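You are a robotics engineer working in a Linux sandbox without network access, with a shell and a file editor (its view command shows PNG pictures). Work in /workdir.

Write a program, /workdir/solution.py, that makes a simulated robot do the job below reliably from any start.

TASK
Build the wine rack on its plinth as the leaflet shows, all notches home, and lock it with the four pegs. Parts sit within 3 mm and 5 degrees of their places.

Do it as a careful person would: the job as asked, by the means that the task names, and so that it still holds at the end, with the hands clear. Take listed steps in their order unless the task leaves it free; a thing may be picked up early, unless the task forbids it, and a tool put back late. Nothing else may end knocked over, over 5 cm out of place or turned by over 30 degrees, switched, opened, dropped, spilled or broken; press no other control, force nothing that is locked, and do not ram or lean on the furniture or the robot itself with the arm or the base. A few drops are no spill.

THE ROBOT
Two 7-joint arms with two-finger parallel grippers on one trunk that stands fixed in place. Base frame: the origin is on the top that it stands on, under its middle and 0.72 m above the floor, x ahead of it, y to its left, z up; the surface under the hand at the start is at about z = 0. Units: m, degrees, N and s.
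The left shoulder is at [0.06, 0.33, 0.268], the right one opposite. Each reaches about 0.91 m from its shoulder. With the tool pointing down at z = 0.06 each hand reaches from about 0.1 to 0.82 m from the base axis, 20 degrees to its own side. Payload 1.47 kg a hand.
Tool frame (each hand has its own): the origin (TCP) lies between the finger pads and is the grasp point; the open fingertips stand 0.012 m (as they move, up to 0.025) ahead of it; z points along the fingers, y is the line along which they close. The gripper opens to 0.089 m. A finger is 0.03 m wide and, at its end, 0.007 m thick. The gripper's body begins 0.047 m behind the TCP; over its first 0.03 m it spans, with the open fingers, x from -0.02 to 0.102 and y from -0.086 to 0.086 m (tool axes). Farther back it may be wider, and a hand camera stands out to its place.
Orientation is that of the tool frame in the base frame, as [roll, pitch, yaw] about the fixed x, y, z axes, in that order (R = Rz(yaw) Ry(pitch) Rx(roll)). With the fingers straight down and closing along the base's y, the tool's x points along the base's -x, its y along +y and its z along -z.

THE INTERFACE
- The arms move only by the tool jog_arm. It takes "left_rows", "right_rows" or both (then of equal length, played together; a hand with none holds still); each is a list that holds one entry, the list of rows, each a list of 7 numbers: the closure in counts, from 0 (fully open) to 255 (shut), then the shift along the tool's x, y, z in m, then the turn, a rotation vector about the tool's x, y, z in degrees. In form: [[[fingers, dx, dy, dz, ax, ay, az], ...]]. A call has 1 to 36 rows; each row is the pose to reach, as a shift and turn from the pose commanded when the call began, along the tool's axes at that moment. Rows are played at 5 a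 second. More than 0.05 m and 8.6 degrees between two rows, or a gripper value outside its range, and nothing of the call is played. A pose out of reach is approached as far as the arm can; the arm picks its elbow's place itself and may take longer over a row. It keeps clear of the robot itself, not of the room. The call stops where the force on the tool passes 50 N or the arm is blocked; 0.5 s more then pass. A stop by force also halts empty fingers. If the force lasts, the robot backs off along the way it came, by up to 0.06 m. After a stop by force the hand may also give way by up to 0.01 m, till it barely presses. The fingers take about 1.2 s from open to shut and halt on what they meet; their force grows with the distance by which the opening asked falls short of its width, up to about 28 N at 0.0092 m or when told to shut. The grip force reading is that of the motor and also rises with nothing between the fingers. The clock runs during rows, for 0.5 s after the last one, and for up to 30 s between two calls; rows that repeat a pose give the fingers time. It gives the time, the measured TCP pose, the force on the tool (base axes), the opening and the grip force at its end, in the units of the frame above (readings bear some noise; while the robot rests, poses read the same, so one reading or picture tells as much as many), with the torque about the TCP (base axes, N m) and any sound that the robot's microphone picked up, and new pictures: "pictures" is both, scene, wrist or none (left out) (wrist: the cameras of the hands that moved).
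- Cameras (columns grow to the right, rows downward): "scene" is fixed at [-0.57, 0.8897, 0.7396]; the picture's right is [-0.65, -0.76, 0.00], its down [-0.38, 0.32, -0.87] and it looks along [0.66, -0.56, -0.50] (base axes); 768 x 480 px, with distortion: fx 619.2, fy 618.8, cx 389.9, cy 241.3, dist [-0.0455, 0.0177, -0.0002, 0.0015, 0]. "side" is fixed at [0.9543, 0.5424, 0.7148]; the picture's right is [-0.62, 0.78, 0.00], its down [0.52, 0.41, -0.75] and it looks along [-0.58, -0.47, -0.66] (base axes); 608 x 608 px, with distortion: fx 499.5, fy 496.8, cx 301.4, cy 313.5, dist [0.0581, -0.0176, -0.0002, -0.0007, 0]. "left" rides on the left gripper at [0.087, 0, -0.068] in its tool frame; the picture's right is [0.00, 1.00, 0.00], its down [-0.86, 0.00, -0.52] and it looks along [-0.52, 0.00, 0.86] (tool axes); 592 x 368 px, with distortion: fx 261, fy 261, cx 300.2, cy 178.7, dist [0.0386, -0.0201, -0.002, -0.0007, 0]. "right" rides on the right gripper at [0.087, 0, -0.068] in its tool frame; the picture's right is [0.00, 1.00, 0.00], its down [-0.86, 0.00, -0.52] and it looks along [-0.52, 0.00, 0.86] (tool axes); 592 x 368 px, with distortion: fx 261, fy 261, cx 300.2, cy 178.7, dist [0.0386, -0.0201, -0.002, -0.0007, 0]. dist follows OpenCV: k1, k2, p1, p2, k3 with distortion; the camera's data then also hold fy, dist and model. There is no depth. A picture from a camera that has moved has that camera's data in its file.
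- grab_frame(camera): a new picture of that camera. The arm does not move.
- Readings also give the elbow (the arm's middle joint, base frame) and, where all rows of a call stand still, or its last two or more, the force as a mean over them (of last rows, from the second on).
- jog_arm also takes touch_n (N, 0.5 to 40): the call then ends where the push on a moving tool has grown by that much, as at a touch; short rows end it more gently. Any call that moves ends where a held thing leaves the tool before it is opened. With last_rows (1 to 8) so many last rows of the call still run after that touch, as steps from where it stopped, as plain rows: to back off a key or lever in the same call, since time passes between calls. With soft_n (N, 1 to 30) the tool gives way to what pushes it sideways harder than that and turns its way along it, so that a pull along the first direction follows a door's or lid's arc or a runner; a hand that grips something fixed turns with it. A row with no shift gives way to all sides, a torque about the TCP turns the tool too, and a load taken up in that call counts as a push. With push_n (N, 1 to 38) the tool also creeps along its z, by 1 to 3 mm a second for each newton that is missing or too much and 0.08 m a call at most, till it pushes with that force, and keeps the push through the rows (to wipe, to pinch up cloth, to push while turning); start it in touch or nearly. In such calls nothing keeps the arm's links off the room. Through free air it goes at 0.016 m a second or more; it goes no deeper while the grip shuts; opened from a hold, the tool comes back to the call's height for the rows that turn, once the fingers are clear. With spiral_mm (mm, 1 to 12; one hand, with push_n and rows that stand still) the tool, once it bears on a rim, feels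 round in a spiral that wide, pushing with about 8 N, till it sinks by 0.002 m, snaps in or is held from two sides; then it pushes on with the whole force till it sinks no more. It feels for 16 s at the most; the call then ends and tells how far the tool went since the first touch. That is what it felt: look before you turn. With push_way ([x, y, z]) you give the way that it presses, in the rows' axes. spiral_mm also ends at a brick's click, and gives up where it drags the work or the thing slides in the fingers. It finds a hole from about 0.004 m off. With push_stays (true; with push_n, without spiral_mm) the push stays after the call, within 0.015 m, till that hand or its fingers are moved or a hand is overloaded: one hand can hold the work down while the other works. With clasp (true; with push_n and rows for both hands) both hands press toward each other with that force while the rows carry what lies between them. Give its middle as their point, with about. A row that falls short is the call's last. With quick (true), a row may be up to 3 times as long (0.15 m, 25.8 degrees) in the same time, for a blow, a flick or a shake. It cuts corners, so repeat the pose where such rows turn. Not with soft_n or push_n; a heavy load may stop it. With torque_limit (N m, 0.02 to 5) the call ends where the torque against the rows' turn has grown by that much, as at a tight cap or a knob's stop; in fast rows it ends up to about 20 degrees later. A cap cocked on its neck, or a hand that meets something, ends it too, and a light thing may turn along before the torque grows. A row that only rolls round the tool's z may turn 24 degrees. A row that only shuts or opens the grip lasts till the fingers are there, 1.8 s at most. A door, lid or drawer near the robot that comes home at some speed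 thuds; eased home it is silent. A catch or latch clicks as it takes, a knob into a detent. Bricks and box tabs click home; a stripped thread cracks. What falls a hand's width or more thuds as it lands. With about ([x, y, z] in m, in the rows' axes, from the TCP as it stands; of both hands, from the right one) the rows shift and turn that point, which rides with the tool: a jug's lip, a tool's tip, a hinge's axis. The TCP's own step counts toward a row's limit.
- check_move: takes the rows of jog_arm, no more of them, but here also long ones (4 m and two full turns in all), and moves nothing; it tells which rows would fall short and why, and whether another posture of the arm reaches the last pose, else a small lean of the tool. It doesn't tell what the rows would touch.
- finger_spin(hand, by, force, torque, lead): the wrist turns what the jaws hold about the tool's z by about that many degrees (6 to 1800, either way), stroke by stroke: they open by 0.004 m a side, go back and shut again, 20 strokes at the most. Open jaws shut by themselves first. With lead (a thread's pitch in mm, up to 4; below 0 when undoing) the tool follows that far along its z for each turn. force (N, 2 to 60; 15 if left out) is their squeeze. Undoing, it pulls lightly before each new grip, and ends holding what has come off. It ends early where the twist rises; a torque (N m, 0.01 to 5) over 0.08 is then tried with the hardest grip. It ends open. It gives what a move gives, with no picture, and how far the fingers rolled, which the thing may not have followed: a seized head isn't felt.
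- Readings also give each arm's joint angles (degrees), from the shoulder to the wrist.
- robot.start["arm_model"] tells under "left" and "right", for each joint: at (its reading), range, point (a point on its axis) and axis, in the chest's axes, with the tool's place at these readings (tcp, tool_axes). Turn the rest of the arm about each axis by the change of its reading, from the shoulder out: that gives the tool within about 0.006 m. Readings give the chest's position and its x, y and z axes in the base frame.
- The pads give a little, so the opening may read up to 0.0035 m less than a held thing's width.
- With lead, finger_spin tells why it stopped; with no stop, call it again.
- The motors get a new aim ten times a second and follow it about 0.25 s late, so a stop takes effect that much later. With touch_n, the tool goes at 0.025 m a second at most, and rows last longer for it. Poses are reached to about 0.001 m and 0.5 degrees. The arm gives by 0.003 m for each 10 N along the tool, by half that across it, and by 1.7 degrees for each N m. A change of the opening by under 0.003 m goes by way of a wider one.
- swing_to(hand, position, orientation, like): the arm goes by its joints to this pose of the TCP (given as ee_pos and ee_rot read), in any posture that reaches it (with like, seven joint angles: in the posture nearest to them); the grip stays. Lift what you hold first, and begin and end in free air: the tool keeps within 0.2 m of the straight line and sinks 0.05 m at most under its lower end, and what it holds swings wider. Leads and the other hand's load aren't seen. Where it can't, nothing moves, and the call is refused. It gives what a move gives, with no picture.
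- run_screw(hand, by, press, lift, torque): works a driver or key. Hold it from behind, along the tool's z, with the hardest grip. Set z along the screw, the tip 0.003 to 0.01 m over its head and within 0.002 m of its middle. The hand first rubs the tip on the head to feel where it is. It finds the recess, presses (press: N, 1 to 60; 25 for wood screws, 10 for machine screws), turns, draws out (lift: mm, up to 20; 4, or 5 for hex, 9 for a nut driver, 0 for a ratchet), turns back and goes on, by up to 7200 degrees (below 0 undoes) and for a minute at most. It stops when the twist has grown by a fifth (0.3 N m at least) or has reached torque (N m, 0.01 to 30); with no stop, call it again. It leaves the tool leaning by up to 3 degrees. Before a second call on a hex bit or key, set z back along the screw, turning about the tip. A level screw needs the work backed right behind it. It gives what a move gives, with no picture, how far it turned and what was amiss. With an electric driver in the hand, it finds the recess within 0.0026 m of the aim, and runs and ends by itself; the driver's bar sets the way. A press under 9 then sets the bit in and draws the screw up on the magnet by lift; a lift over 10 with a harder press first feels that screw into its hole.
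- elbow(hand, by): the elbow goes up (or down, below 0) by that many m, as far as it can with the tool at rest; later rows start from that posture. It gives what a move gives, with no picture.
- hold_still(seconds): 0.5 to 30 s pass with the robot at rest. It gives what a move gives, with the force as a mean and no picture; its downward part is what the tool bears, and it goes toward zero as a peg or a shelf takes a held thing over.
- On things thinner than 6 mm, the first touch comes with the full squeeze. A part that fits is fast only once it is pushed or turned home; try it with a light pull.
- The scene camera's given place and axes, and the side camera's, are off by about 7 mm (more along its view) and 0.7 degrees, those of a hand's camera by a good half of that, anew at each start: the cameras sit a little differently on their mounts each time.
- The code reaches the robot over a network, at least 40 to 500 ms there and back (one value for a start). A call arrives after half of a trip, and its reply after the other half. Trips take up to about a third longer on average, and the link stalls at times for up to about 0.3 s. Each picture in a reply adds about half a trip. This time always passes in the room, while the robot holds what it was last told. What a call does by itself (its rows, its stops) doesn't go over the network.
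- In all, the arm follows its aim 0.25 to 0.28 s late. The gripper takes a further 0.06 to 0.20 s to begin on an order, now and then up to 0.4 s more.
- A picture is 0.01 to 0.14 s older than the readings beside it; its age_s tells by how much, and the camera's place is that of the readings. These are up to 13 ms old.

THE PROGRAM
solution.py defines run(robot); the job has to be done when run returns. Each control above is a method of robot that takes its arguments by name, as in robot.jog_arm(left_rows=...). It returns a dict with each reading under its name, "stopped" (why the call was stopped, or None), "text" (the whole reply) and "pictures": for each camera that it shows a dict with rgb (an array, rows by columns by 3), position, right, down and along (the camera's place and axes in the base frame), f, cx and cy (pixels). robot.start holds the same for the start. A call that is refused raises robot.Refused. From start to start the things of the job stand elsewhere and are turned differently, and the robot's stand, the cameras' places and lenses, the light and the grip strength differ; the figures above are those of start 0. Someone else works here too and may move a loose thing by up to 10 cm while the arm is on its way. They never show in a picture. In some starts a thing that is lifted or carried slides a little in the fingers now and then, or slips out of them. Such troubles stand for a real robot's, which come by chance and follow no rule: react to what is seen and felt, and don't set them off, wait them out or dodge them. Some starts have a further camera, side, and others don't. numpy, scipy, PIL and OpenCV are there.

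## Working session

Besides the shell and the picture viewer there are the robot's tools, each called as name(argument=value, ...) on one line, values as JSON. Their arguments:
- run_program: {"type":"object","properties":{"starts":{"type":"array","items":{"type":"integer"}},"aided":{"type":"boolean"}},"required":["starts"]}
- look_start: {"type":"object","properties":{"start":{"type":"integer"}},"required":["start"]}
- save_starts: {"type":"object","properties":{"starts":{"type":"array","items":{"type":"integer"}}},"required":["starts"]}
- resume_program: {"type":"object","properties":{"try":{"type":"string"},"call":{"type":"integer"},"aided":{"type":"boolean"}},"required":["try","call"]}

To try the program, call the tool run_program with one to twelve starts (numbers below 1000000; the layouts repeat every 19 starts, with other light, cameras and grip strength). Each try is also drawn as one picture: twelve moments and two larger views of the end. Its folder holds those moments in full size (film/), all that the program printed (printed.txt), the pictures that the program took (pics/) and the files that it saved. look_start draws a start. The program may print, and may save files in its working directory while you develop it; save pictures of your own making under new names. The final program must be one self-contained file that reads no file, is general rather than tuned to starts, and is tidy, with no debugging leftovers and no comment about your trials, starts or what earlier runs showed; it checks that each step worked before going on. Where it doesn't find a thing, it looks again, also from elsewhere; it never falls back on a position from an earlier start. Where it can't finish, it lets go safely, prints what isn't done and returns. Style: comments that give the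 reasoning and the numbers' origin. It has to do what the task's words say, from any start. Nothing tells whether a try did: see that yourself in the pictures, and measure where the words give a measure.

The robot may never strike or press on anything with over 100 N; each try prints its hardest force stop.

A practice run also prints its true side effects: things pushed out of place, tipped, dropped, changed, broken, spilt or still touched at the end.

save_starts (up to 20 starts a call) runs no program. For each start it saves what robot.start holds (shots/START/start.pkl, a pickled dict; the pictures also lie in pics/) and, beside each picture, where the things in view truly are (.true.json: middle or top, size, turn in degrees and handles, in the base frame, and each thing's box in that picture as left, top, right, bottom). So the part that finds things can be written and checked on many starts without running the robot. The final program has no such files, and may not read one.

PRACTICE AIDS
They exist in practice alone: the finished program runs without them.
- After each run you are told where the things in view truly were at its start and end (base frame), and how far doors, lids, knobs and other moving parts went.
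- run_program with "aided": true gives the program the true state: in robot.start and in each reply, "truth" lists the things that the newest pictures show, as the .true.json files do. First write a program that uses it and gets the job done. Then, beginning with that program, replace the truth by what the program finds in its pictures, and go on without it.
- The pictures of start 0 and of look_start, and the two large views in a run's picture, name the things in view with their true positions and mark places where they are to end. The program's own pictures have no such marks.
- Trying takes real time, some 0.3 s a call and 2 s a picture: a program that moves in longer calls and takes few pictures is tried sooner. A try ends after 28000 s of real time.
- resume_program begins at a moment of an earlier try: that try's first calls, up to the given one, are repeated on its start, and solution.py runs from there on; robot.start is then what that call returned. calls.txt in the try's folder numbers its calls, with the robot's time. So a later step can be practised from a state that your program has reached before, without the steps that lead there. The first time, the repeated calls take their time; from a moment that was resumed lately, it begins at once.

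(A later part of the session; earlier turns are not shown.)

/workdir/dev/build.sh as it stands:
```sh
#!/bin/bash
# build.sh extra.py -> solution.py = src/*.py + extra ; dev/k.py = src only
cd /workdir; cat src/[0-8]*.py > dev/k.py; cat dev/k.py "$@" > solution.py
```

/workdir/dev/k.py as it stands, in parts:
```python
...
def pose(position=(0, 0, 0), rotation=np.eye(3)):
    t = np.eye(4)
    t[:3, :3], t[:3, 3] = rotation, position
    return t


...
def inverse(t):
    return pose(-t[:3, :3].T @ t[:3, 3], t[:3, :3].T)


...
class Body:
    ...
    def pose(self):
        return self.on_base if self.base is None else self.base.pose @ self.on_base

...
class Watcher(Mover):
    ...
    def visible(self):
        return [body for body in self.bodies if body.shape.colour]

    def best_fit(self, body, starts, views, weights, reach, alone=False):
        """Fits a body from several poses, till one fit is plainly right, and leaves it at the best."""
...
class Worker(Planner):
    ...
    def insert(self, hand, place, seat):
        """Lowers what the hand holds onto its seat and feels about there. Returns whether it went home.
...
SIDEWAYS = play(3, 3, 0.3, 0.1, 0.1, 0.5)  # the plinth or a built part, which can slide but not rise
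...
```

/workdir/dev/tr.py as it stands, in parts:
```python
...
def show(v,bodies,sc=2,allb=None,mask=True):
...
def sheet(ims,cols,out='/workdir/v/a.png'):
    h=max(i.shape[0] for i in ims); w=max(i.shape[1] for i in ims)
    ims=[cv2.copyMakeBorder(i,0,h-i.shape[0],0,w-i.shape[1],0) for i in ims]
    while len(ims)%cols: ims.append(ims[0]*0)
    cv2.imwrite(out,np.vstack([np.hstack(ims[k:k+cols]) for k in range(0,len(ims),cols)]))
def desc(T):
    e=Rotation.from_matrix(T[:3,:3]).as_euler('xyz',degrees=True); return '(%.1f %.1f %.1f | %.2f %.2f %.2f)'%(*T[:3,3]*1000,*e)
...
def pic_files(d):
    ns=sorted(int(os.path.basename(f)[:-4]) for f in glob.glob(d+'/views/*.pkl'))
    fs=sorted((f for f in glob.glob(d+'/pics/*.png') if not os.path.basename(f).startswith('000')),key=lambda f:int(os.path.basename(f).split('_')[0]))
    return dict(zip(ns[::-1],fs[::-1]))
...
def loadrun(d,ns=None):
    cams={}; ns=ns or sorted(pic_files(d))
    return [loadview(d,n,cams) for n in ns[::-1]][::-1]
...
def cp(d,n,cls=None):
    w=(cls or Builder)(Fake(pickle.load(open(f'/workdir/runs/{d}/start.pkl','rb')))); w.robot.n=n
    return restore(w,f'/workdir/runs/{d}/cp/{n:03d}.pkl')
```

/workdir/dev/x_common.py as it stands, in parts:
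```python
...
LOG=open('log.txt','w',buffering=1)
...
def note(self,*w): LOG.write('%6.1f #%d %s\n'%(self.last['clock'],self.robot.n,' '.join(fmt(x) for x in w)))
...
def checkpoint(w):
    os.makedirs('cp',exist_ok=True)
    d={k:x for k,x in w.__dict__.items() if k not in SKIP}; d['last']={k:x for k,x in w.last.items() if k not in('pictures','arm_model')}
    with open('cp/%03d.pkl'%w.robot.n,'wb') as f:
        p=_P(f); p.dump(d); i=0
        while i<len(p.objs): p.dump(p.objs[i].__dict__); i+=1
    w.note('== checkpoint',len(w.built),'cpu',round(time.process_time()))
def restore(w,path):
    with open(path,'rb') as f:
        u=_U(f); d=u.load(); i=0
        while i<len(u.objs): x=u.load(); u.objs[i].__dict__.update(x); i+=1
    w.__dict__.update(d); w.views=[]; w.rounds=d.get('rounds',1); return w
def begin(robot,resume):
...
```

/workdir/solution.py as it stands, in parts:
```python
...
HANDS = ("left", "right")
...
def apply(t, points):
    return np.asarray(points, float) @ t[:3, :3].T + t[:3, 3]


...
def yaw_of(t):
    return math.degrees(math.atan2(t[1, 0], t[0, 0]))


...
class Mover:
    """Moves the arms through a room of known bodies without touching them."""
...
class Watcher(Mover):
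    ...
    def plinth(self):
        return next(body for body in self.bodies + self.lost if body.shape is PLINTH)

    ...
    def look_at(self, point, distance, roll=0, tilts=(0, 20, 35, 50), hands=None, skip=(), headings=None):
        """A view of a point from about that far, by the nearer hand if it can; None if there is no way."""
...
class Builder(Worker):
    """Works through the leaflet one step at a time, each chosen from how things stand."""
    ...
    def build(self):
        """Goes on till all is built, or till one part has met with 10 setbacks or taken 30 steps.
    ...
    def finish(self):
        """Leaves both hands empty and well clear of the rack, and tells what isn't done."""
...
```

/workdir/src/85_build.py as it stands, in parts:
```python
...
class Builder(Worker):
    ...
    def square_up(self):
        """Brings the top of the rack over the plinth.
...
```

```bash
cd /workdir && python3 dev/plan_square.py 027_start51 027_start52 027_start54 027_start55 027_start56 022_start34 021_start31 2>&1 | tail -8
cat > dev/x_square.py <<'E'
RESUMES=[('038_start100',497),('038_start101',513),('038_start104',471),('038_start106',490),('038_start95',484),('038_start96',478),('038_start97',514),('038_start98',485)]
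def which(robot):
    best=None
    for r,n in RESUMES:
        w=Builder.__new__(Builder); restore(w,'/workdir/runs/%s/cp/%03d.pkl'%(r,n))
        d=sum(np.linalg.norm(np.subtract(w.last[h+'_ee_pos'],robot.start[h+'_ee_pos'])) for h in HANDS)
        if best is None or d<best[0]: best=d,(r,n)
    print(best); return best[1]
TRUE={'text':None,'seen':{}}
def true_lean(reply):
    t=reply.get('truth')
    if not t: return None
    t=t['things'] if isinstance(t,dict) and 'things' in t else t
    if isinstance(t,dict): t=[x for v in t.values() for x in (v['things'] if isinstance(v,dict) else v)]
    S=TRUE['seen']
    for x in t:
        c=np.array(x['centre'])*1000
        key=next((k for k in S if k[0]==x['name'] and np.linalg.norm(S[k][0]-c)<12),(x['name'],len(S)))
        S[key]=c,x.get('yaw')
    P=[v for k,v in S.items() if k[0]=='rack plinth']
    if not P: return None
    p,yaw=P[-1]; out=[]
    for name,z in (('notched runner',28),('scalloped rail',44),('side panel',98),('scalloped rail',152),('side panel',206),('scalloped rail',260),('dark top bar',278)):
        c=[v[0] for k,v in S.items() if k[0]==name and abs(v[0][2]-z)<3 and np.linalg.norm((v[0]-p)[:2])<152]
        out.append('(%+.1f,%+.1f,%g)'%(*(np.mean(c,0)-p)[:2],np.mean(c,0)[2]-z) if len(c)==2 else '--')
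    return 'plinth %s '%p[:2].round().astype(int)+' '.join(out)
_record=Mover.record
def record(self,reply):
    try: text=true_lean(reply)
    except Exception as e: text=repr(e)+str(reply.get('truth'))[:300]
    if text and text!=TRUE['text']: LOG.write('   #%d TRUE %s\n'%(self.robot.n,text)); TRUE['text']=text
    return _record(self,reply)
Mover.record=record
_advance=Builder.advance
def advance(self):
    checkpoint(self); return _advance(self)
Builder.advance=advance
def run(robot):
    R=which(robot); w=begin(robot,R); w.caught={}
    print(true_lean(w.robot.grab_frame(camera='scene')))
    try:
        w.build(); checkpoint(w)
        print('built ',true_lean(w.robot.grab_frame(camera='scene')))
        w.square_up()
        print('square',true_lean(w.robot.grab_frame(camera='scene')))
        rack=list(w.built.values())
        for dist,z,tilts,ms in ((0.33,0.17,(62,70,50),(-30,30,-15,15,0)),(0.48,0.16,(62,70,50),(0,15,-15,30,-30))):
            w.note('extra',dist)
            for side in range(0,360,90):
                w.look_at(apply(w.plinth.pose,z*Z),dist,tilts=tilts,skip=rack,headings=[yaw_of(w.plinth.pose)+side+m for m in ms])
    except Trouble as e: print('GAVE UP',e)
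    checkpoint(w); w.finish()
    print(len(w.built),w.last['clock'],round(time.process_time()))
E
dev/build.sh dev/x_common.py dev/x_square.py && python3 -c "import ast;ast.parse(open('solution.py').read())"
```

```text
027_start51 13 l[-28 -17  42] l[ 16 -29  42] l[ 28 -17  42] l[-23  23  42] ['l x0 c1.1', 'l x0 c1.1'] 0.4s
027_start52 14 l[-28 -16  42] l[-16 -28  42] l[28 16 42] l[16 28 42] ['l x0 c1.1', 'l x0 c1.1'] 0.2s
027_start54 16 l[-28  16  42] l[28 16 42] l[-16  28  42] ['l x0 c1.1', 'l x0 c1.1'] 0.3s
027_start55 17 r[-28  16  42] r[ 16 -28  42] r[ 23 -23  42] r[-16  28  42] ['r x0 c1.1', 'r x0 c1.1'] 0.2s
027_start56 18 l[-28 -16  42] r[ 16 -28  42] r[28 17 42] r[-16  29  42] ['l x0 c1.1', 'r x0 c1.1'] 0.3s
022_start34 15 r[-28 -16  42] r[ 16 -28  42] r[-16  28  42] ['l x0 c1.1', 'r x0 c1.1'] 0.3s
021_start31 12 l[-28 -16  42] l[ 16 -28  42] l[ 28 -16  42] r[20 20 47] ['l x0 c1.1', 'l x0 c1.1'] 0.3s
```

resume_program(try="038_start97", call=514, aided=true)

```text
start 97: the program ran to its end; ended at 2430 s after 741 calls; force stops 0; side effects: none; picture: runs/045_start97/film.png
truly, at the start (base frame, m): rack plinth middle [0.488, -0.18, 0.011], turned -155.0 degrees; notched runner middle [0.096, -0.549, 0.015], turned 62.0 degrees; notched runner middle [0.153, -0.331, 0.015], turned 100.0 degrees; scalloped rail middle [0.224, 0.24, 0.028], turned -90.0 degrees; scalloped rail middle [0.266, 0.24, 0.028], turned -90.0 degrees; side panel middle [0.469, -0.387, 0.059], turned 0.0 degrees; side panel middle [0.469, -0.439, 0.059], turned 0.0 degrees; scalloped rail middle [0.308, 0.24, 0.028], turned -90.0 degrees; scalloped rail middle [0.35, 0.24, 0.028], turned -90.0 degrees; side panel middle [0.469, -0.491, 0.059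], turned 0.0 degrees; side panel middle [0.469, -0.543, 0.059], turned 0.0 degrees; scalloped rail middle [0.392, 0.24, 0.028], turned -90.0 degrees; scalloped rail middle [0.434, 0.24, 0.028], turned -90.0 degrees; dark top bar middle [0.3, -0.465, 0.023], turned -90.0 degrees; dark top bar middle [0.384, -0.663, 0.017], turned -157.0 degrees; locking peg middle [0.157, 0.086, 0.007], turned -17.0 degrees
truly, at the end (base frame, m): rack plinth middle [0.488, -0.18, 0.011], turned -155.0 degrees; notched runner middle [0.622, -0.118, 0.028], turned 115.0 degrees; notched runner middle [0.354, -0.243, 0.028], turned -65.0 degrees; scalloped rail middle [0.46, -0.121, 0.26], turned 25.0 degrees; scalloped rail middle [0.516, -0.238, 0.26], turned -155.0 degrees; side panel middle [0.354, -0.243, 0.098], turned 115.0 degrees; side panel middle [0.354, -0.242, 0.206], turned 115.0 degrees; scalloped rail middle [0.46, -0.121, 0.152], turned -155.0 degrees; scalloped rail middle [0.516, -0.239, 0.152], turned -155.0 degrees; side panel middle [0.622, -0.117, 0.206], turned 116.0 degrees; side panel middle [0.622, -0.117, 0.098], turned 115.0 degrees; scalloped rail middle [0.516, -0.239, 0.044], turned 25.0 degrees; scalloped rail middle [0.46, -0.121, 0.044], turned -155.0 degrees; dark top bar middle [0.354, -0.242, 0.278], turned 116.0 degrees; dark top bar middle [0.623, -0.118, 0.278], turned -64.0 degrees; locking peg middle [0.382, -0.3, 0.282], turned -175.0 degrees
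(np.float64(0.02034947477356706), ('038_start97', 514))
plinth [ 488 -180] (+0.5,+0.5,0) (+0.5,+0.0,0) (+1.0,+0.5,0) (+1.0,+0.0,0) (+1.0,+0.5,0) -- --
Setback: the rack is not where it was
Setback: not found: peg
Setback: the top bar does not go in
Setback: no way to bring a peg to its place
built  plinth [ 488 -180] (+0.0,-0.5,0) (+0.0,+0.0,0) (+0.0,+0.0,0) (+0.0,+0.5,0) (+0.0,+0.5,0) (+0.0,+0.5,0) (+0.0,+1.0,0)
square plinth [ 488 -180] (+0.0,-0.5,0) (+0.0,+0.0,0) (+0.0,+0.0,0) (+0.0,+0.0,0) (+0.0,+0.5,0) (+0.0,+0.5,0) (+0.5,+0.0,0)
The rack is built and pegged.
18 2429.6 389
```

```bash
cd /workdir; grep -v "hop\|measure\|found\|review\|  rack" runs/045_start97/log.txt | cut -c1-190 | head -30; echo ...; grep "TRUE\|fit \|wiggle\|sink\|press\|lean\|nudge\|TROUBLE" runs/045_start97/log.txt | cut -c1-200 | tail -70
```

```text
 991.7 #515 == checkpoint 14 cpu 1
 991.7 #515 take right peg at (0.157, 0.086, 0.007) 0.077 (0.0 -18.5 8.0 | -180.00 83.81 -89.95) 0.034 (152.9 74.3 8.2 | -83.81 -0.05 160.04)
   #516 TRUE plinth [ 488 -180] (+0.5,+0.5,0) (+0.5,+0.0,0) (+1.0,+0.5,0) (+1.0,+0.0,0) (+1.0,+0.5,0) -- --
 997.0 #525   down None (-0.4 0.4 0.9 | 0.20 -0.12 0.06) [ 0.2 -0.3 -0.6]
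 998.8 #526   shut 0.017 27.000 (-0.4 0.6 0.9 | 0.20 -0.12 0.06) [-0.4  0.8  0.4]
1001.9 #527   lift None 0.017 [0.3 0.7 1. ] -0.000
1001.9 #527 == checkpoint 14 cpu 3
1001.9 #527 fit right peg (-148.0 64.9 311.0 | 0.00 0.00 150.00) [ 59.1821  16.551    0.      99.1271 -42.2068 139.763  -37.4853]
1022.9 #537   watched True [ 97.6 -59.3   2.2 164.9 -82.   47.6  13.7]
1022.9 #539   in hand (6.4 -0.0 18.3 | 96.06 0.05 -89.99) (7.0 0.1 19.4 | 94.83 0.00 -89.98)
   #540 TRUE plinth [ 488 -180] (+0.5,+0.5,0) (+0.5,+0.0,0) (+1.0,+0.0,0) (+1.0,+0.0,0) (+1.0,+0.0,0) -- --
1028.2 #542   creep (-0.5 0.2 26.1 | 0.13 -0.23 -0.18) [ 0.   0.1 -0.5] [ 0.01 -0.02  0.02]
1029.8 #543   sink (0.4 -0.4 24.6 | 0.13 -0.22 -0.08) [-1.2 -0.6  0.4] [-0.01 -0.01  0.  ] True
1033.6 #546   sink (0.2 -1.8 24.4 | 0.04 0.27 -0.10) [-0.6  0.1  1.7] [-0.04  0.01  0.01] True
1038.5 #549   sink (-0.6 2.3 14.5 | 0.23 -0.21 0.32) [ 0.1 -0.1  0.8] [-0.12 -0.02  0.  ] True
   #550 TRUE plinth [ 488 -180] (+0.5,+0.5,0) (+0.5,+0.0,0) (+1.0,+0.5,0) (+1.0,+0.5,0) (+1.0,+0.5,0) -- --
1041.8 #550   wiggle (0.1 1.2 14.2 | -0.16 0.30 -0.20) [ 0.6 -1.7  3. ] [-0.15 -0.03 -0.03] None
1043.2 #551   sink (0.4 1.5 14.1 | -0.16 0.26 -0.10) [-0.9 -0.2  1.7] [-0.11 -0.06 -0.01] True
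   #552 TRUE plinth [ 488 -180] (+0.5,+0.5,0) (+0.5,+0.5,0) (+0.5,+0.5,0) (+1.0,+1.0,0) (+1.0,+1.5,0) -- --
1046.5 #552   wiggle (-0.3 -0.7 13.7 | 0.33 -0.16 -0.18) [ 0.6 -0.8  3.7] [-0.14  0.01 -0.01] None
   #553 TRUE plinth [ 488 -180] (+0.5,+0.5,0) (+0.5,+0.5,0) (+0.5,+0.5,0) (+1.0,+1.0,0) (+0.5,+1.0,0) -- --
1048.1 #553   sink (-0.3 -1.3 12.7 | 0.03 -0.12 -0.28) [ 0.5 -0.2  0.8] [-0.08  0.03 -0.03] True
   #554 TRUE plinth [ 488 -180] (+0.5,+0.5,0) (+0.5,+0.5,0) (+0.5,+0.5,0) (+1.0,+1.0,0) (+0.5,+0.5,0) -- --
1051.3 #554   wiggle (0.5 0.1 12.6 | 0.23 -0.03 0.21) [0.1 0.1 2.8] [-0.14 -0.03  0.03] None
1052.8 #555   sink (0.7 0.0 12.6 | 0.13 -0.01 0.31) [0.2 0.5 1.8] [-0.14 -0.05 -0.03] True
   #556 TRUE plinth [ 488 -180] (+0.5,+0.5,0) (+0.5,+0.5,0) (+0.5,+0.5,0) (+1.0,+1.0,0) (+1.0,+1.0,0) -- --
1056.0 #556   wiggle (-0.4 -0.2 12.2 | -0.07 0.04 0.11) [0.  0.1 3.1] [-0.14 -0.01 -0.04] None
   #557 TRUE plinth [ 488 -180] (+0.5,+0.5,0) (+0.5,+0.5,0) (+0.5,+0.5,0) (+1.0,+1.0,0) (+1.0,+0.5,0) -- --
1057.5 #557   sink (0.1 0.0 11.8 | 0.03 0.19 0.00) [ 0.  -0.8  1. ] [-0.05 -0.02 -0.04] True
1059.5 #560   in hand (7.0 0.1 19.4 | 94.83 0.00 -89.98) (6.1 0.2 17.5 | 92.97 -0.07 -89.83)
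...
1516.3 #790   wiggle (-0.2 0.1 21.8 | -0.04 0.03 -0.18) [-0.5  1.3  4.5] [0.03 0.04 0.01] None
   #791 TRUE plinth [ 488 -180] (+0.0,-0.5,0) (+0.5,+0.0,0) (+0.0,+0.0,0) (-0.5,+0.5,0) (+0.0,+1.0,0) -- --
1518.0 #791   sink (-0.0 -0.6 21.9 | -0.34 0.03 -0.18) [-0.5 -0.5  0.1] [ 0.    0.01 -0.03] True
   #792 TRUE plinth [ 488 -180] (+0.0,-0.5,0) (+0.5,+0.0,0) (+0.0,+0.0,0) (-0.5,+0.5,0) (+0.5,+1.0,0) -- --
1526.7 #798   sink (0.3 0.2 22.2 | -0.05 -0.03 0.12) [-1.1 -0.1  0.1] [ 0.05  0.   -0.04] True
   #799 TRUE plinth [ 488 -180] (+0.0,-0.5,0) (+0.5,+0.0,0) (+0.0,+0.0,0) (+0.0,+0.0,0) (+0.5,+1.0,0) -- --
1530.0 #799   wiggle (0.0 -0.3 22.2 | -0.15 -0.03 0.02) [0.3 0.5 2.9] [0.01 0.04 0.02] None
1531.6 #800   sink (0.0 -0.3 22.2 | -0.25 -0.03 0.12) [ 0.7  0.8 -0.2] [-0.01 -0.01 -0.01] True
   #801 TRUE plinth [ 488 -180] (+0.0,-0.5,0) (+0.5,+0.0,0) (+0.0,+0.0,0) (+0.0,+0.0,0) (+0.5,+0.5,0) -- --
1534.8 #801   wiggle (-0.5 0.7 22.0 | 0.15 -0.03 -0.48) [ 0.  -0.1  2.6] [-0.05 -0.02 -0.01] None
   #802 TRUE plinth [ 488 -180] (+0.0,-0.5,0) (+0.5,+0.0,0) (+0.0,+0.0,0) (+0.0,+0.0,0) (-0.5,+0.0,0) -- --
1536.5 #802   sink (-0.3 0.9 22.0 | 0.25 -0.03 -0.48) [-1.4 -0.4  0.1] [-0.03 -0.02 -0.03] True
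1546.5 #809   sink (-0.6 -0.3 10.3 | -0.30 0.11 -0.25) [ 0.2 -0.5  0.8] [ 0.01 -0.03  0.02] True
1549.7 #810   wiggle (-0.4 -0.1 10.2 | 0.40 0.11 0.25) [ 0.6 -0.1  4.3] [-0.05 -0.02 -0.08] None
   #811 TRUE plinth [ 488 -180] (+0.0,-0.5,0) (+0.5,+0.0,0) (+0.0,+0.0,0) (+0.0,+0.5,0) (-0.5,+0.0,0) -- --
1551.4 #811   sink (0.3 -0.7 10.4 | 0.20 0.11 0.25) [-0.7 -2.1  0.1] [-0.02 -0.02 -0.01] True
   #812 TRUE plinth [ 488 -180] (+0.0,-0.5,0) (+0.5,+0.0,0) (+0.0,+0.0,0) (-0.5,+0.5,0) (-1.5,+0.0,0) -- --
1554.6 #812   wiggle (0.5 1.0 10.2 | 0.10 0.11 0.15) [ 0.5 -0.9  3.7] [0.01 0.03 0.  ] None
   #813 TRUE plinth [ 488 -180] (+0.0,-0.5,0) (+0.5,+0.0,0) (+0.0,+0.5,0) (-0.5,+0.5,0) (-1.5,+0.5,0) -- --
1556.3 #813   sink (0.8 0.5 10.3 | 0.20 0.11 0.15) [ 0.2 -0.8  0.6] [-0.02 -0.01 -0.03] True
   #814 TRUE plinth [ 488 -180] (+0.0,-0.5,0) (+0.5,+0.0,0) (+0.0,+0.5,0) (-0.5,+0.5,0) (-0.5,+0.5,0) -- --
       TROUBLE the top bar does not go in
   #849 TRUE plinth [ 488 -180] (+0.0,-0.5,0) (+0.5,+0.0,0) (+0.0,+0.5,0) (-0.5,+0.5,0) (+0.5,+1.0,0) -- --
1695.5 #868 fit right rail (0.0 -65.0 238.0 | 0.00 0.00 180.00) [ 10.9969  -3.1543   0.     105.9104   0.3046  77.1827 -13.934 ]
   #881 TRUE plinth [ 488 -180] (+0.0,-0.5,0) (+0.5,+0.0,0) (+0.0,+0.5,0) (-0.5,+1.0,0) (+0.0,+1.0,0) (+0.0,+1.5,0) --
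1719.2 #881   sink (0.2 0.6 0.1 | 0.19 -0.06 0.07) [-0.4 -0.1  0.8] [ 0.04 -0.03 -0.01] True
   #882 TRUE plinth [ 488 -180] (+0.0,-0.5,0) (+0.5,+0.0,0) (+0.0,+0.5,0) (-0.5,+0.5,0) (+0.0,+1.0,0) (-0.5,+1.5,0) --
   #898 TRUE plinth [ 488 -180] (+0.0,-0.5,0) (+0.5,+0.0,0) (+0.0,+0.5,0) (-0.5,+1.0,0) (+0.0,+1.0,0) (-0.5,+1.5,0) --
1749.0 #898 fit left rail (-0.0 65.0 238.0 | 0.00 0.00 0.00) [48.3715 26.687   0.     66.9193 -0.1251 86.1881 73.4867]
   #909 TRUE plinth [ 488 -180] (+0.0,-0.5,0) (+0.5,+0.0,0) (+0.0,+0.5,0) (-0.5,+1.0,0) (+0.0,+1.0,0) (-0.5,+1.0,0) --
1770.3 #909   sink (-0.2 -0.1 0.8 | 0.02 -0.15 0.02) [-0.4 -1.5  0.4] [-0.04  0.13 -0.07] True
1795.5 #924 fit right top bar (-148.0 0.0 261.0 | 0.00 0.00 -90.00) [ 16.888  -33.2858   0.     128.4872  -0.0415  84.7657  81.8251]
   #937 TRUE plinth [ 488 -180] (+0.0,-0.5,0) (+0.5,+0.0,0) (+0.0,+0.5,0) (-0.5,+1.0,0) (+0.0,+1.0,0) (+0.5,+2.0,0) (+1.0,+1.5,0.5)
1819.9 #937   sink (0.2 0.4 0.7 | 0.23 0.33 -0.04) [-0.8 -0.6  0.5] [0.01 0.05 0.02] True
   #938 TRUE plinth [ 488 -180] (+0.0,-0.5,0) (+0.5,+0.0,0) (+0.0,+0.5,0) (-0.5,+1.0,0) (+0.0,+1.0,0) (+0.0,+1.0,0) (+0.5,+1.0,0.5)
1845.8 #952 fit right top bar (148.0 -0.0 261.0 | 0.00 0.00 90.00) [  14.0048   31.7124    0.       54.6859   11.656    95.7669 -100.1397]
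   #968 TRUE plinth [ 488 -180] (+0.0,-0.5,0) (+0.5,+0.0,0) (+0.0,+0.5,0) (-0.5,+1.0,0) (+0.0,+1.0,0) (+0.5,+1.0,0) (+1.0,+1.5,0)
1878.6 #968   sink (-0.1 -0.8 0.8 | -0.36 0.03 -0.06) [ 0.2 -0.3 -0.3] [ 0.   -0.01  0.01] True
   #969 TRUE plinth [ 488 -180] (+0.0,-0.5,0) (+0.5,+0.0,0) (+0.0,+0.5,0) (-0.5,+1.0,0) (+0.0,+1.0,0) (+0.5,+1.0,0) (+0.0,+1.0,0)
1909.8 #986 fit right peg (-148.1 64.9 311.0 | 0.00 0.00 -120.00) [ 59.1182  16.2393   0.      99.011  -41.844  139.4484 142.4382]
1940.5 #1001   sink (-0.2 -0.0 -5.6 | 0.03 -0.09 0.14) [0.1 0.4 0.3] [0.01 0.03 0.01] False
1948.9 #1005   press (0.4 0.5 -0.4 | 0.00 0.00 0.02) 0.000 [-0.8  0.5  1.6]
1996.7 #1025 fit right peg (-148.1 -65.1 311.0 | 0.00 0.00 -0.00) [-30.2188  11.323   -0.     106.368   49.2647 132.576   42.6555]
   #1036 TRUE plinth [ 488 -180] (+0.0,-0.5,0) (+0.5,+0.0,0) (+0.0,+0.5,0) (-0.5,+1.0,0) (+0.0,+1.0,0) (+0.5,+1.0,0) (+0.5,+1.0,0)
   #1037 TRUE plinth [ 488 -180] (+0.0,-0.5,0) (+0.5,+0.0,0) (+0.0,+0.5,0) (-0.5,+0.5,0) (+0.0,+1.0,0) (+0.5,+1.0,0) (+1.0,+1.0,0)
   #1038 TRUE plinth [ 488 -180] (+0.0,-0.5,0) (+0.0,+0.0,0) (+0.0,+0.0,0) (-0.5,+0.5,0) (-0.5,+0.5,0) (+0.0,+0.5,0) (+0.0,+1.0,0)
2020.3 #1038   sink (-0.2 -0.8 2.1 | -0.20 -0.01 0.09) [-0.5 -0.8  1. ] [0.02 0.   0.06] True
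   #1039 TRUE plinth [ 488 -180] (+0.0,-0.5,0) (+0.0,+0.0,0) (+0.0,+0.0,0) (+0.0,+0.5,0) (+0.0,+1.0,0) (+0.0,+1.0,0) (+0.0,+1.0,0)
2023.5 #1039   wiggle (0.3 0.4 1.7 | -0.10 0.01 0.19) [-1.1 -0.6  3.2] [0.08 0.06 0.01] None
   #1040 TRUE plinth [ 488 -180] (+0.0,-0.5,0) (+0.0,+0.0,0) (+0.0,+0.0,0) (+0.0,+0.5,0) (+0.0,+0.5,0) (+0.0,+0.5,0) (+0.0,+1.0,0)
2025.1 #1040   sink (-0.0 0.4 1.7 | 0.10 -0.14 0.20) [ 0.3 -0.6  1.5] [0.06 0.03 0.  ] True
2033.5 #1044   press (0.5 -1.1 -0.3 | 0.10 0.00 -0.02) -0.000 [-0.1 -0.1  2.9]
2064.6 #1060 fit left peg (147.9 65.0 311.0 | 0.00 0.00 -120.00) [  47.6463    6.2837    0.      115.6801 -114.4932   48.4963  -50.5551]
   #1076 TRUE plinth [ 488 -180] (+0.0,-0.5,0) (+0.0,+0.0,0) (+0.0,+0.0,0) (+0.0,+0.5,0) (+0.0,+0.5,0) (+0.0,+1.0,0) (+0.0,+1.0,0)
2096.0 #1076   sink (0.1 0.2 -5.4 | 0.13 -0.08 -0.06) [-0.2 -0.2  2. ] [-0.02  0.02 -0.02] False
   #1077 TRUE plinth [ 488 -180] (+0.0,-0.5,0) (+0.0,+0.0,0) (+0.0,+0.0,0) (+0.0,+0.5,0) (+0.0,+0.5,0) (+0.0,+0.5,0) (+0.0,+1.0,0)
2104.5 #1080   press (0.5 0.5 -0.6 | -0.10 -0.50 0.03) -0.000 [-0.3  1.3  7.4]
       TROUBLE no way to bring a peg to its place
2245.8 #1156 fit right peg (148.0 -65.0 311.0 | 0.00 0.00 60.00) [ -11.0973   23.8253   -0.       91.7051   80.6563   92.1023 -116.111 ]
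2271.6 #1169   sink (0.4 0.1 -6.0 | 0.08 0.06 0.12) [-0.2 -1.2  1.4] [ 0.    0.   -0.01] False
2280.6 #1173   press (0.0 0.1 0.8 | -0.12 0.30 -0.30) -0.000 [-0.6  0.1  1.3]
2310.7 #1191   lean views 4 [[0.726 313 0.685] [0.793 531 0.736] [0.775 614 0.674]]
2310.7 #1191 lean top bar at (0.623, -0.117, 0.278) [-0.6016  1.3618  0.    ]
2310.7 #1191 nudge right [ 0.6016 -1.3618 -0.    ] (0.0 0.0 32.1 | 180.00 0.00 0.00) 0.030
   #1200 TRUE plinth [ 488 -180] (+0.0,-0.5,0) (+0.0,+0.0,0) (+0.0,+0.0,0) (+0.0,+0.5,0) (+0.0,+1.0,0) (+0.0,+1.0,0) (+0.0,+1.0,0)
   #1201 TRUE plinth [ 488 -180] (+0.0,-0.5,0) (+0.0,+0.0,0) (+0.0,+0.0,0) (+0.0,+0.0,0) (+0.0,+0.5,0) (+0.0,+0.5,0) (+0.0,+0.5,0)
2329.2 #1201   nudged (0.4 -2.5 -1.0 | 0.06 -0.13 0.10) [-0.5  0.2  0.3]
   #1202 TRUE plinth [ 488 -180] (+0.0,-0.5,0) (+0.0,+0.0,0) (+0.0,+0.0,0) (+0.0,+0.0,0) (+0.0,+0.5,0) (+0.0,+0.5,0) (+0.5,+0.0,0)
2352.2 #1214   lean views 4 [[0.696 307 0.635] [0.791 528 0.732] [0.766 613 0.661]]
2352.2 #1214 lean top bar at (0.623, -0.117, 0.278) [-0.0727  0.3661  0.    ]
```

View /workdir/runs/045_start97/film.png

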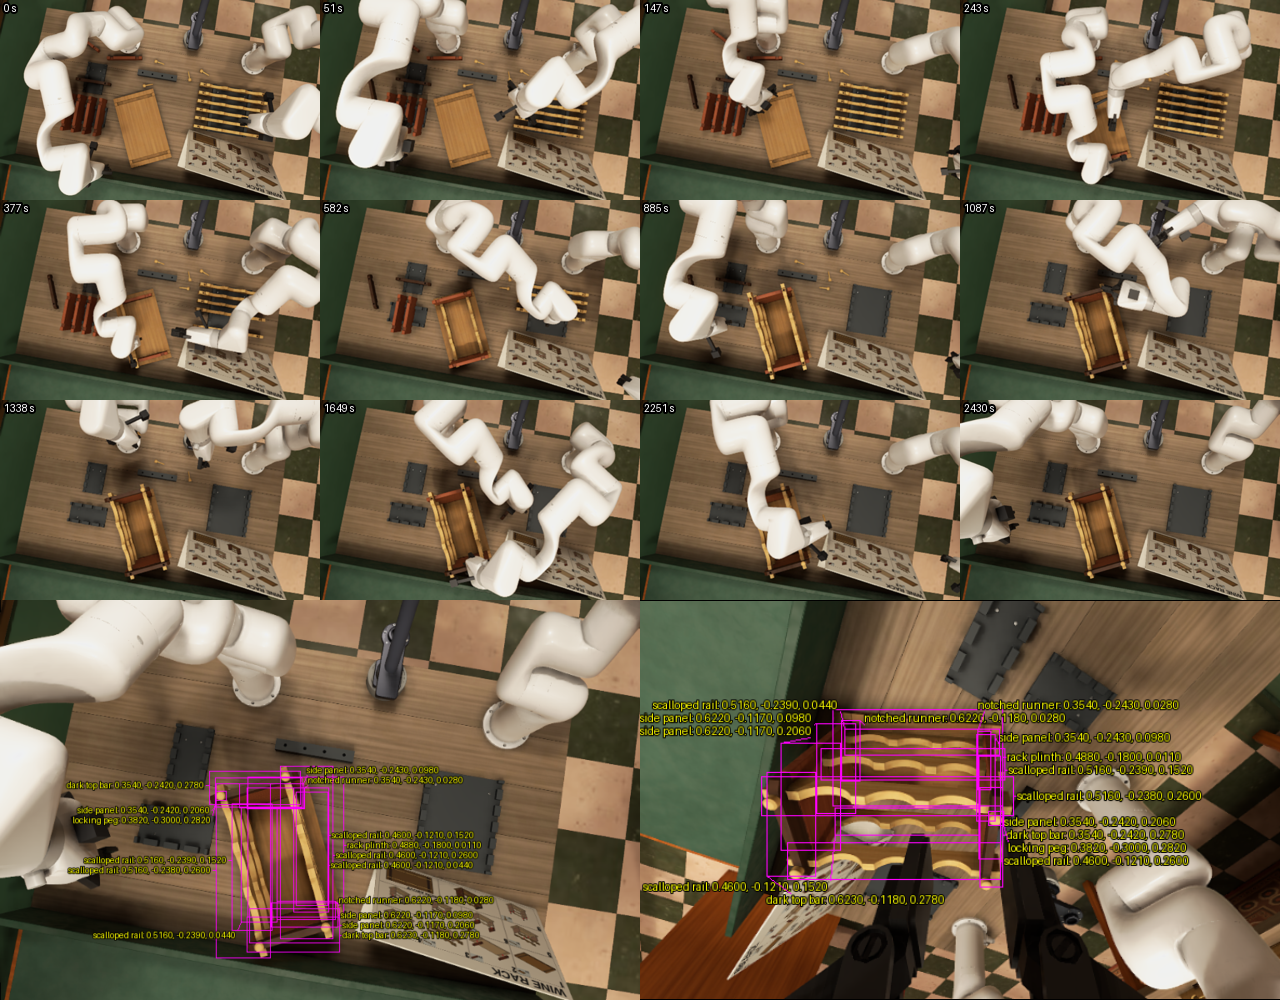

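```bash
cd /workdir; sed -n '/^def pic_files/,/^def loadrun/p' dev/tr.py; ls runs/045_start97/views | tail -20 | tr '\n' ' '; ls runs/045_start97/pics | grep png | tail -22 | tr '\n' ' '; ls runs/045_start97/cp | tail -2; grep -n "extra" runs/045_start97/log.txt
```

```text
def pic_files(d):
    ns=sorted(int(os.path.basename(f)[:-4]) for f in glob.glob(d+'/views/*.pkl'))
    fs=sorted((f for f in glob.glob(d+'/pics/*.png') if not os.path.basename(f).startswith('000')),key=lambda f:int(os.path.basename(f).split('_')[0]))
    return dict(zip(ns[::-1],fs[::-1]))
def loadview(d,n,cams=None):
    import os
    x=pickle.load(open(f'{d}/views/{n:03d}.pkl','rb')); v=View.__new__(View); v.__dict__.update({k:y for k,y in x.items() if k!='clear'})
    f=pic_files(d)[n]; v.rgb=cv2.imread(f)[...,::-1].copy()
    v.smooth=cv2.GaussianBlur(v.rgb.astype(np.uint16)*256,(0,0),0.7); v._cells=None
    v.free=cv2.imdecode(x['free'],0) if 'free' in x else 255*np.unpackbits(x['clear'])[:v.rgb.shape[0]*v.rgb.shape[1]].reshape(v.rgb.shape[:2])
    if cams is not None and v.hand in cams: v.camera=cams[v.hand]
    else:
        v.camera=Camera(); v.camera.error,v.camera.table,m=x['cam']; v.camera.given=[m]; v.camera.known=True
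        if cams is not None: cams[v.hand]=v.camera
    v.B=[Body(SHAPES[n_],T) for n_,T in x['bodies']]
    return v
def loadrun(d,ns=None):
904.pkl 905.pkl 912.pkl 913.pkl 918.pkl 920.pkl 932.pkl 933.pkl 940.pkl 941.pkl 946.pkl 948.pkl 963.pkl 964.pkl 971.pkl 972.pkl 980.pkl 982.pkl 996.pkl 997.pkl 891_right.png 894_right.png 903_right.png 906_left.png 908_left.png 924_left.png 926_right.png 928_right.png 940_left.png 941_right.png 948_left.png 949_right.png 957_left.png 959_left.png 969_right.png 970_left.png 977_left.png 978_right.png 983_right.png 985_right.png 997_left.png 998_right.png 972.pkl
986.pkl
826:2352.2 #1215 extra 0.330
843:2388.4 #1235 extra 0.480
```

```bash
cd /workdir && sed -i "s/if not os.path.basename(f).startswith('000')),key/if not os.path.basename(f).startswith('000') and 'scene' not in f),key/" dev/tr.py && cat > dev/lean_views.py <<'E'
import sys,os,time; sys.path.insert(0,'/workdir/dev')
import tr; from k import *
d=sys.argv[1]; first=int(sys.argv[2])
n=max(int(f[:-4]) for f in os.listdir(f'runs/{d}/cp')); w=tr.cp(d,n)
ns=[m for m in sorted(tr.pic_files('runs/'+d)) if m>=first]; V=tr.loadrun('runs/'+d,ns); print(ns)
P0=w.plinth.pose
def est(views,nums=(10,11)):
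    w.plinth.pose=P0; ms=[w.best_fit(w.plinth,[P0],views,SIDEWAYS,6,alone=True)]; moves=[]
    for k_ in nums:
        r=w.built[k_]; p=r.pose; ms.append(w.best_fit(r,[p],views,SIDEWAYS,6)); moves.append(r.pose@inverse(p)); r.pose=p
    offs=[(np.mean([apply(m,b.middle) for m in moves],0)-b.middle)*1000 for b in (w.built[12],w.built[13])]
    return 'plinth %s  ends %s %s  n %s'%(tr.desc(inverse(P0)@w.plinth.pose),*[o.round(1) for o in offs],[(m.count,round(float(m.share),2)) for m in ms])
np.set_printoptions(suppress=True)
for v in V: print(v.n,v.hand[0],(apply(inverse(P0),v.eye)*100).round(),est([v]))
for i in range(0,len(V),4):
    t=time.time(); print('set',est(V[i:i+4]),'%.1fs'%(time.time()-t)); print('  bars',est(V[i:i+4],(12,13))); print('  low rails',est(V[i:i+4],(2,3)))
print('all',est(V))
w.plinth.pose=P0
tr.sheet([tr.show(v,[w.plinth,w.built[10],w.built[11]],1,w.visible(),False) for v in V],3,'/workdir/v/lean_views.png')
E
python3 dev/lean_views.py 045_start97 1203
```

```text
[1206, 1208, 1210, 1214, 1219, 1227, 1229, 1235, 1240, 1245, 1248, 1252]
1206 r [-28. -16.  42.] plinth (0.6 -0.1 -0.0 | 0.00 -0.00 -0.01)  ends [-0.5 -1.5 -0.2] [-0.9 -0.7 -0.1]  n [(55, 0.67), (153, 0.79), (151, 0.75)]
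1208 r [-16. -28.  42.] plinth (0.4 0.5 -0.1 | 0.02 0.00 0.01)  ends [ 0.5 -1.3 -0.2] [ 0.2 -0.6 -0.1]  n [(93, 0.76), (127, 0.81), (159, 0.75)]
1210 l [29. 16. 42.] plinth (-0.5 0.7 -0.0 | -0.00 0.01 0.01)  ends [ 0.6  0.6 -0.3] [ 0.5  0.7 -0.1]  n [(56, 0.63), (121, 0.77), (153, 0.78)]
1214 r [-16.  28.  42.] plinth (0.2 -0.6 -0.1 | -0.01 0.02 -0.11)  ends [-0.9  1.  -0.1] [-0.7  0.7 -0.2]  n [(100, 0.77), (123, 0.82), (155, 0.8)]
1219 r [-25.  14.  33.] plinth (-0.0 -0.2 -0.0 | 0.00 -0.01 -0.07)  ends [-0.2  0.3 -0.6] [-0.1  0.  -0.3]  n [(27, 0.82), (65, 0.81), (125, 0.79)]
1227 r [-14. -25.  32.] plinth (0.3 0.3 -0.1 | 0.05 0.01 0.02)  ends [ 0.7 -1.1 -0.5] [ 0.2 -0.  -0.2]  n [(82, 0.69), (95, 0.78), (94, 0.75)]
1229 l [22. 13. 38.] plinth (-0.1 0.7 -0.0 | 0.00 -0.01 -0.04)  ends [ 0.3 -0.  -0.4] [ 0.1  0.4 -0.3]  n [(13, 0.78), (123, 0.76), (154, 0.77)]
1235 r [15. 25. 32.] plinth (1.0 -0.3 -0.0 | -0.01 -0.01 -0.06)  ends [-1.6 -0.3 -0.2] [-1.7 -0.1 -0.2]  n [(62, 0.71), (85, 0.77), (98, 0.78)]
1240 r [-41. -11.  39.] plinth (0.8 0.2 -0.0 | 0.00 -0.02 -0.01)  ends [-1.  -1.2 -0.2] [-1.1 -1.   0. ]  n [(44, 0.73), (60, 0.73), (116, 0.77)]
1245 r [  0. -42.  38.] plinth (0.5 0.4 -0.1 | 0.02 -0.00 0.04)  ends [ 0.3 -0.7 -0.2] [ 0.2 -0.5 -0.1]  n [(77, 0.69), (127, 0.79), (130, 0.72)]
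1248 l [37. 21. 39.] plinth (-0.3 0.4 -0.0 | -0.00 0.01 -0.00)  ends [ 0.6  0.8 -0.2] [ 0.5  1.1 -0.2]  n [(40, 0.66), (117, 0.77), (143, 0.77)]
1252 r [ 0. 42. 39.] plinth (0.6 0.1 -0.0 | -0.01 -0.00 -0.05)  ends [-1.   0.7 -0.1] [-0.9  0.5 -0.1]  n [(71, 0.74), (133, 0.75), (129, 0.79)]
set plinth (0.1 0.0 0.2 | 0.02 0.00 0.01)  ends [ 0.1 -0.1 -1.1] [-0.2  0.4 -0.7]  n [(307, 0.71), (528, 0.79), (613, 0.77)] 0.1s
  bars plinth (0.1 0.0 0.2 | 0.02 0.00 0.01)  ends [ 0.4 -1.7 -0.8] [-0.8  1.  -0.8]  n [(307, 0.71), (189, 0.63), (217, 0.69)]
  low rails plinth (0.1 0.0 0.2 | 0.02 0.00 0.01)  ends [ 0.4 -0.5 -0.6] [-0.3  1.  -0.5]  n [(307, 0.71), (457, 0.68), (488, 0.7)]
set plinth (0.0 0.2 0.0 | 0.04 -0.02 0.00)  ends [-0.  -0.  -0.8] [-0.2  0.3 -0.3]  n [(185, 0.7), (367, 0.78), (476, 0.75)] 0.1s
  bars plinth (0.0 0.2 0.0 | 0.04 -0.02 0.00)  ends [ 1.3 -1.9 -0.4] [-0.3  1.3 -0.4]  n [(185, 0.7), (169, 0.61), (101, 0.57)]
  low rails plinth (0.0 0.2 0.0 | 0.04 -0.02 0.00)  ends [ 0.3 -0.6 -0.4] [-0.3  0.6 -0.2]  n [(185, 0.7), (247, 0.71), (383, 0.71)]
set plinth (0.5 0.2 -0.1 | 0.01 -0.03 0.00)  ends [-0.1 -0.3 -0.5] [-0.3  0.1 -0.4]  n [(232, 0.69), (437, 0.77), (519, 0.76)] 0.1s
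  bars plinth (0.5 0.2 -0.1 | 0.01 -0.03 0.00)  ends [ 0.5 -1.4 -0.6] [-0.5  0.5 -0.7]  n [(232, 0.69), (222, 0.64), (265, 0.67)]
  low rails plinth (0.5 0.2 -0.1 | 0.01 -0.03 0.00)  ends [ 0.3 -0.6 -0.4] [-0.3  0.7 -0.3]  n [(232, 0.69), (253, 0.7), (294, 0.67)]
all plinth (0.1 0.1 0.1 | 0.05 -0.04 -0.00)  ends [ 0.1 -0.  -0.9] [-0.1  0.4 -0.5]  n [(724, 0.7), (1320, 0.78), (1610, 0.76)]
```

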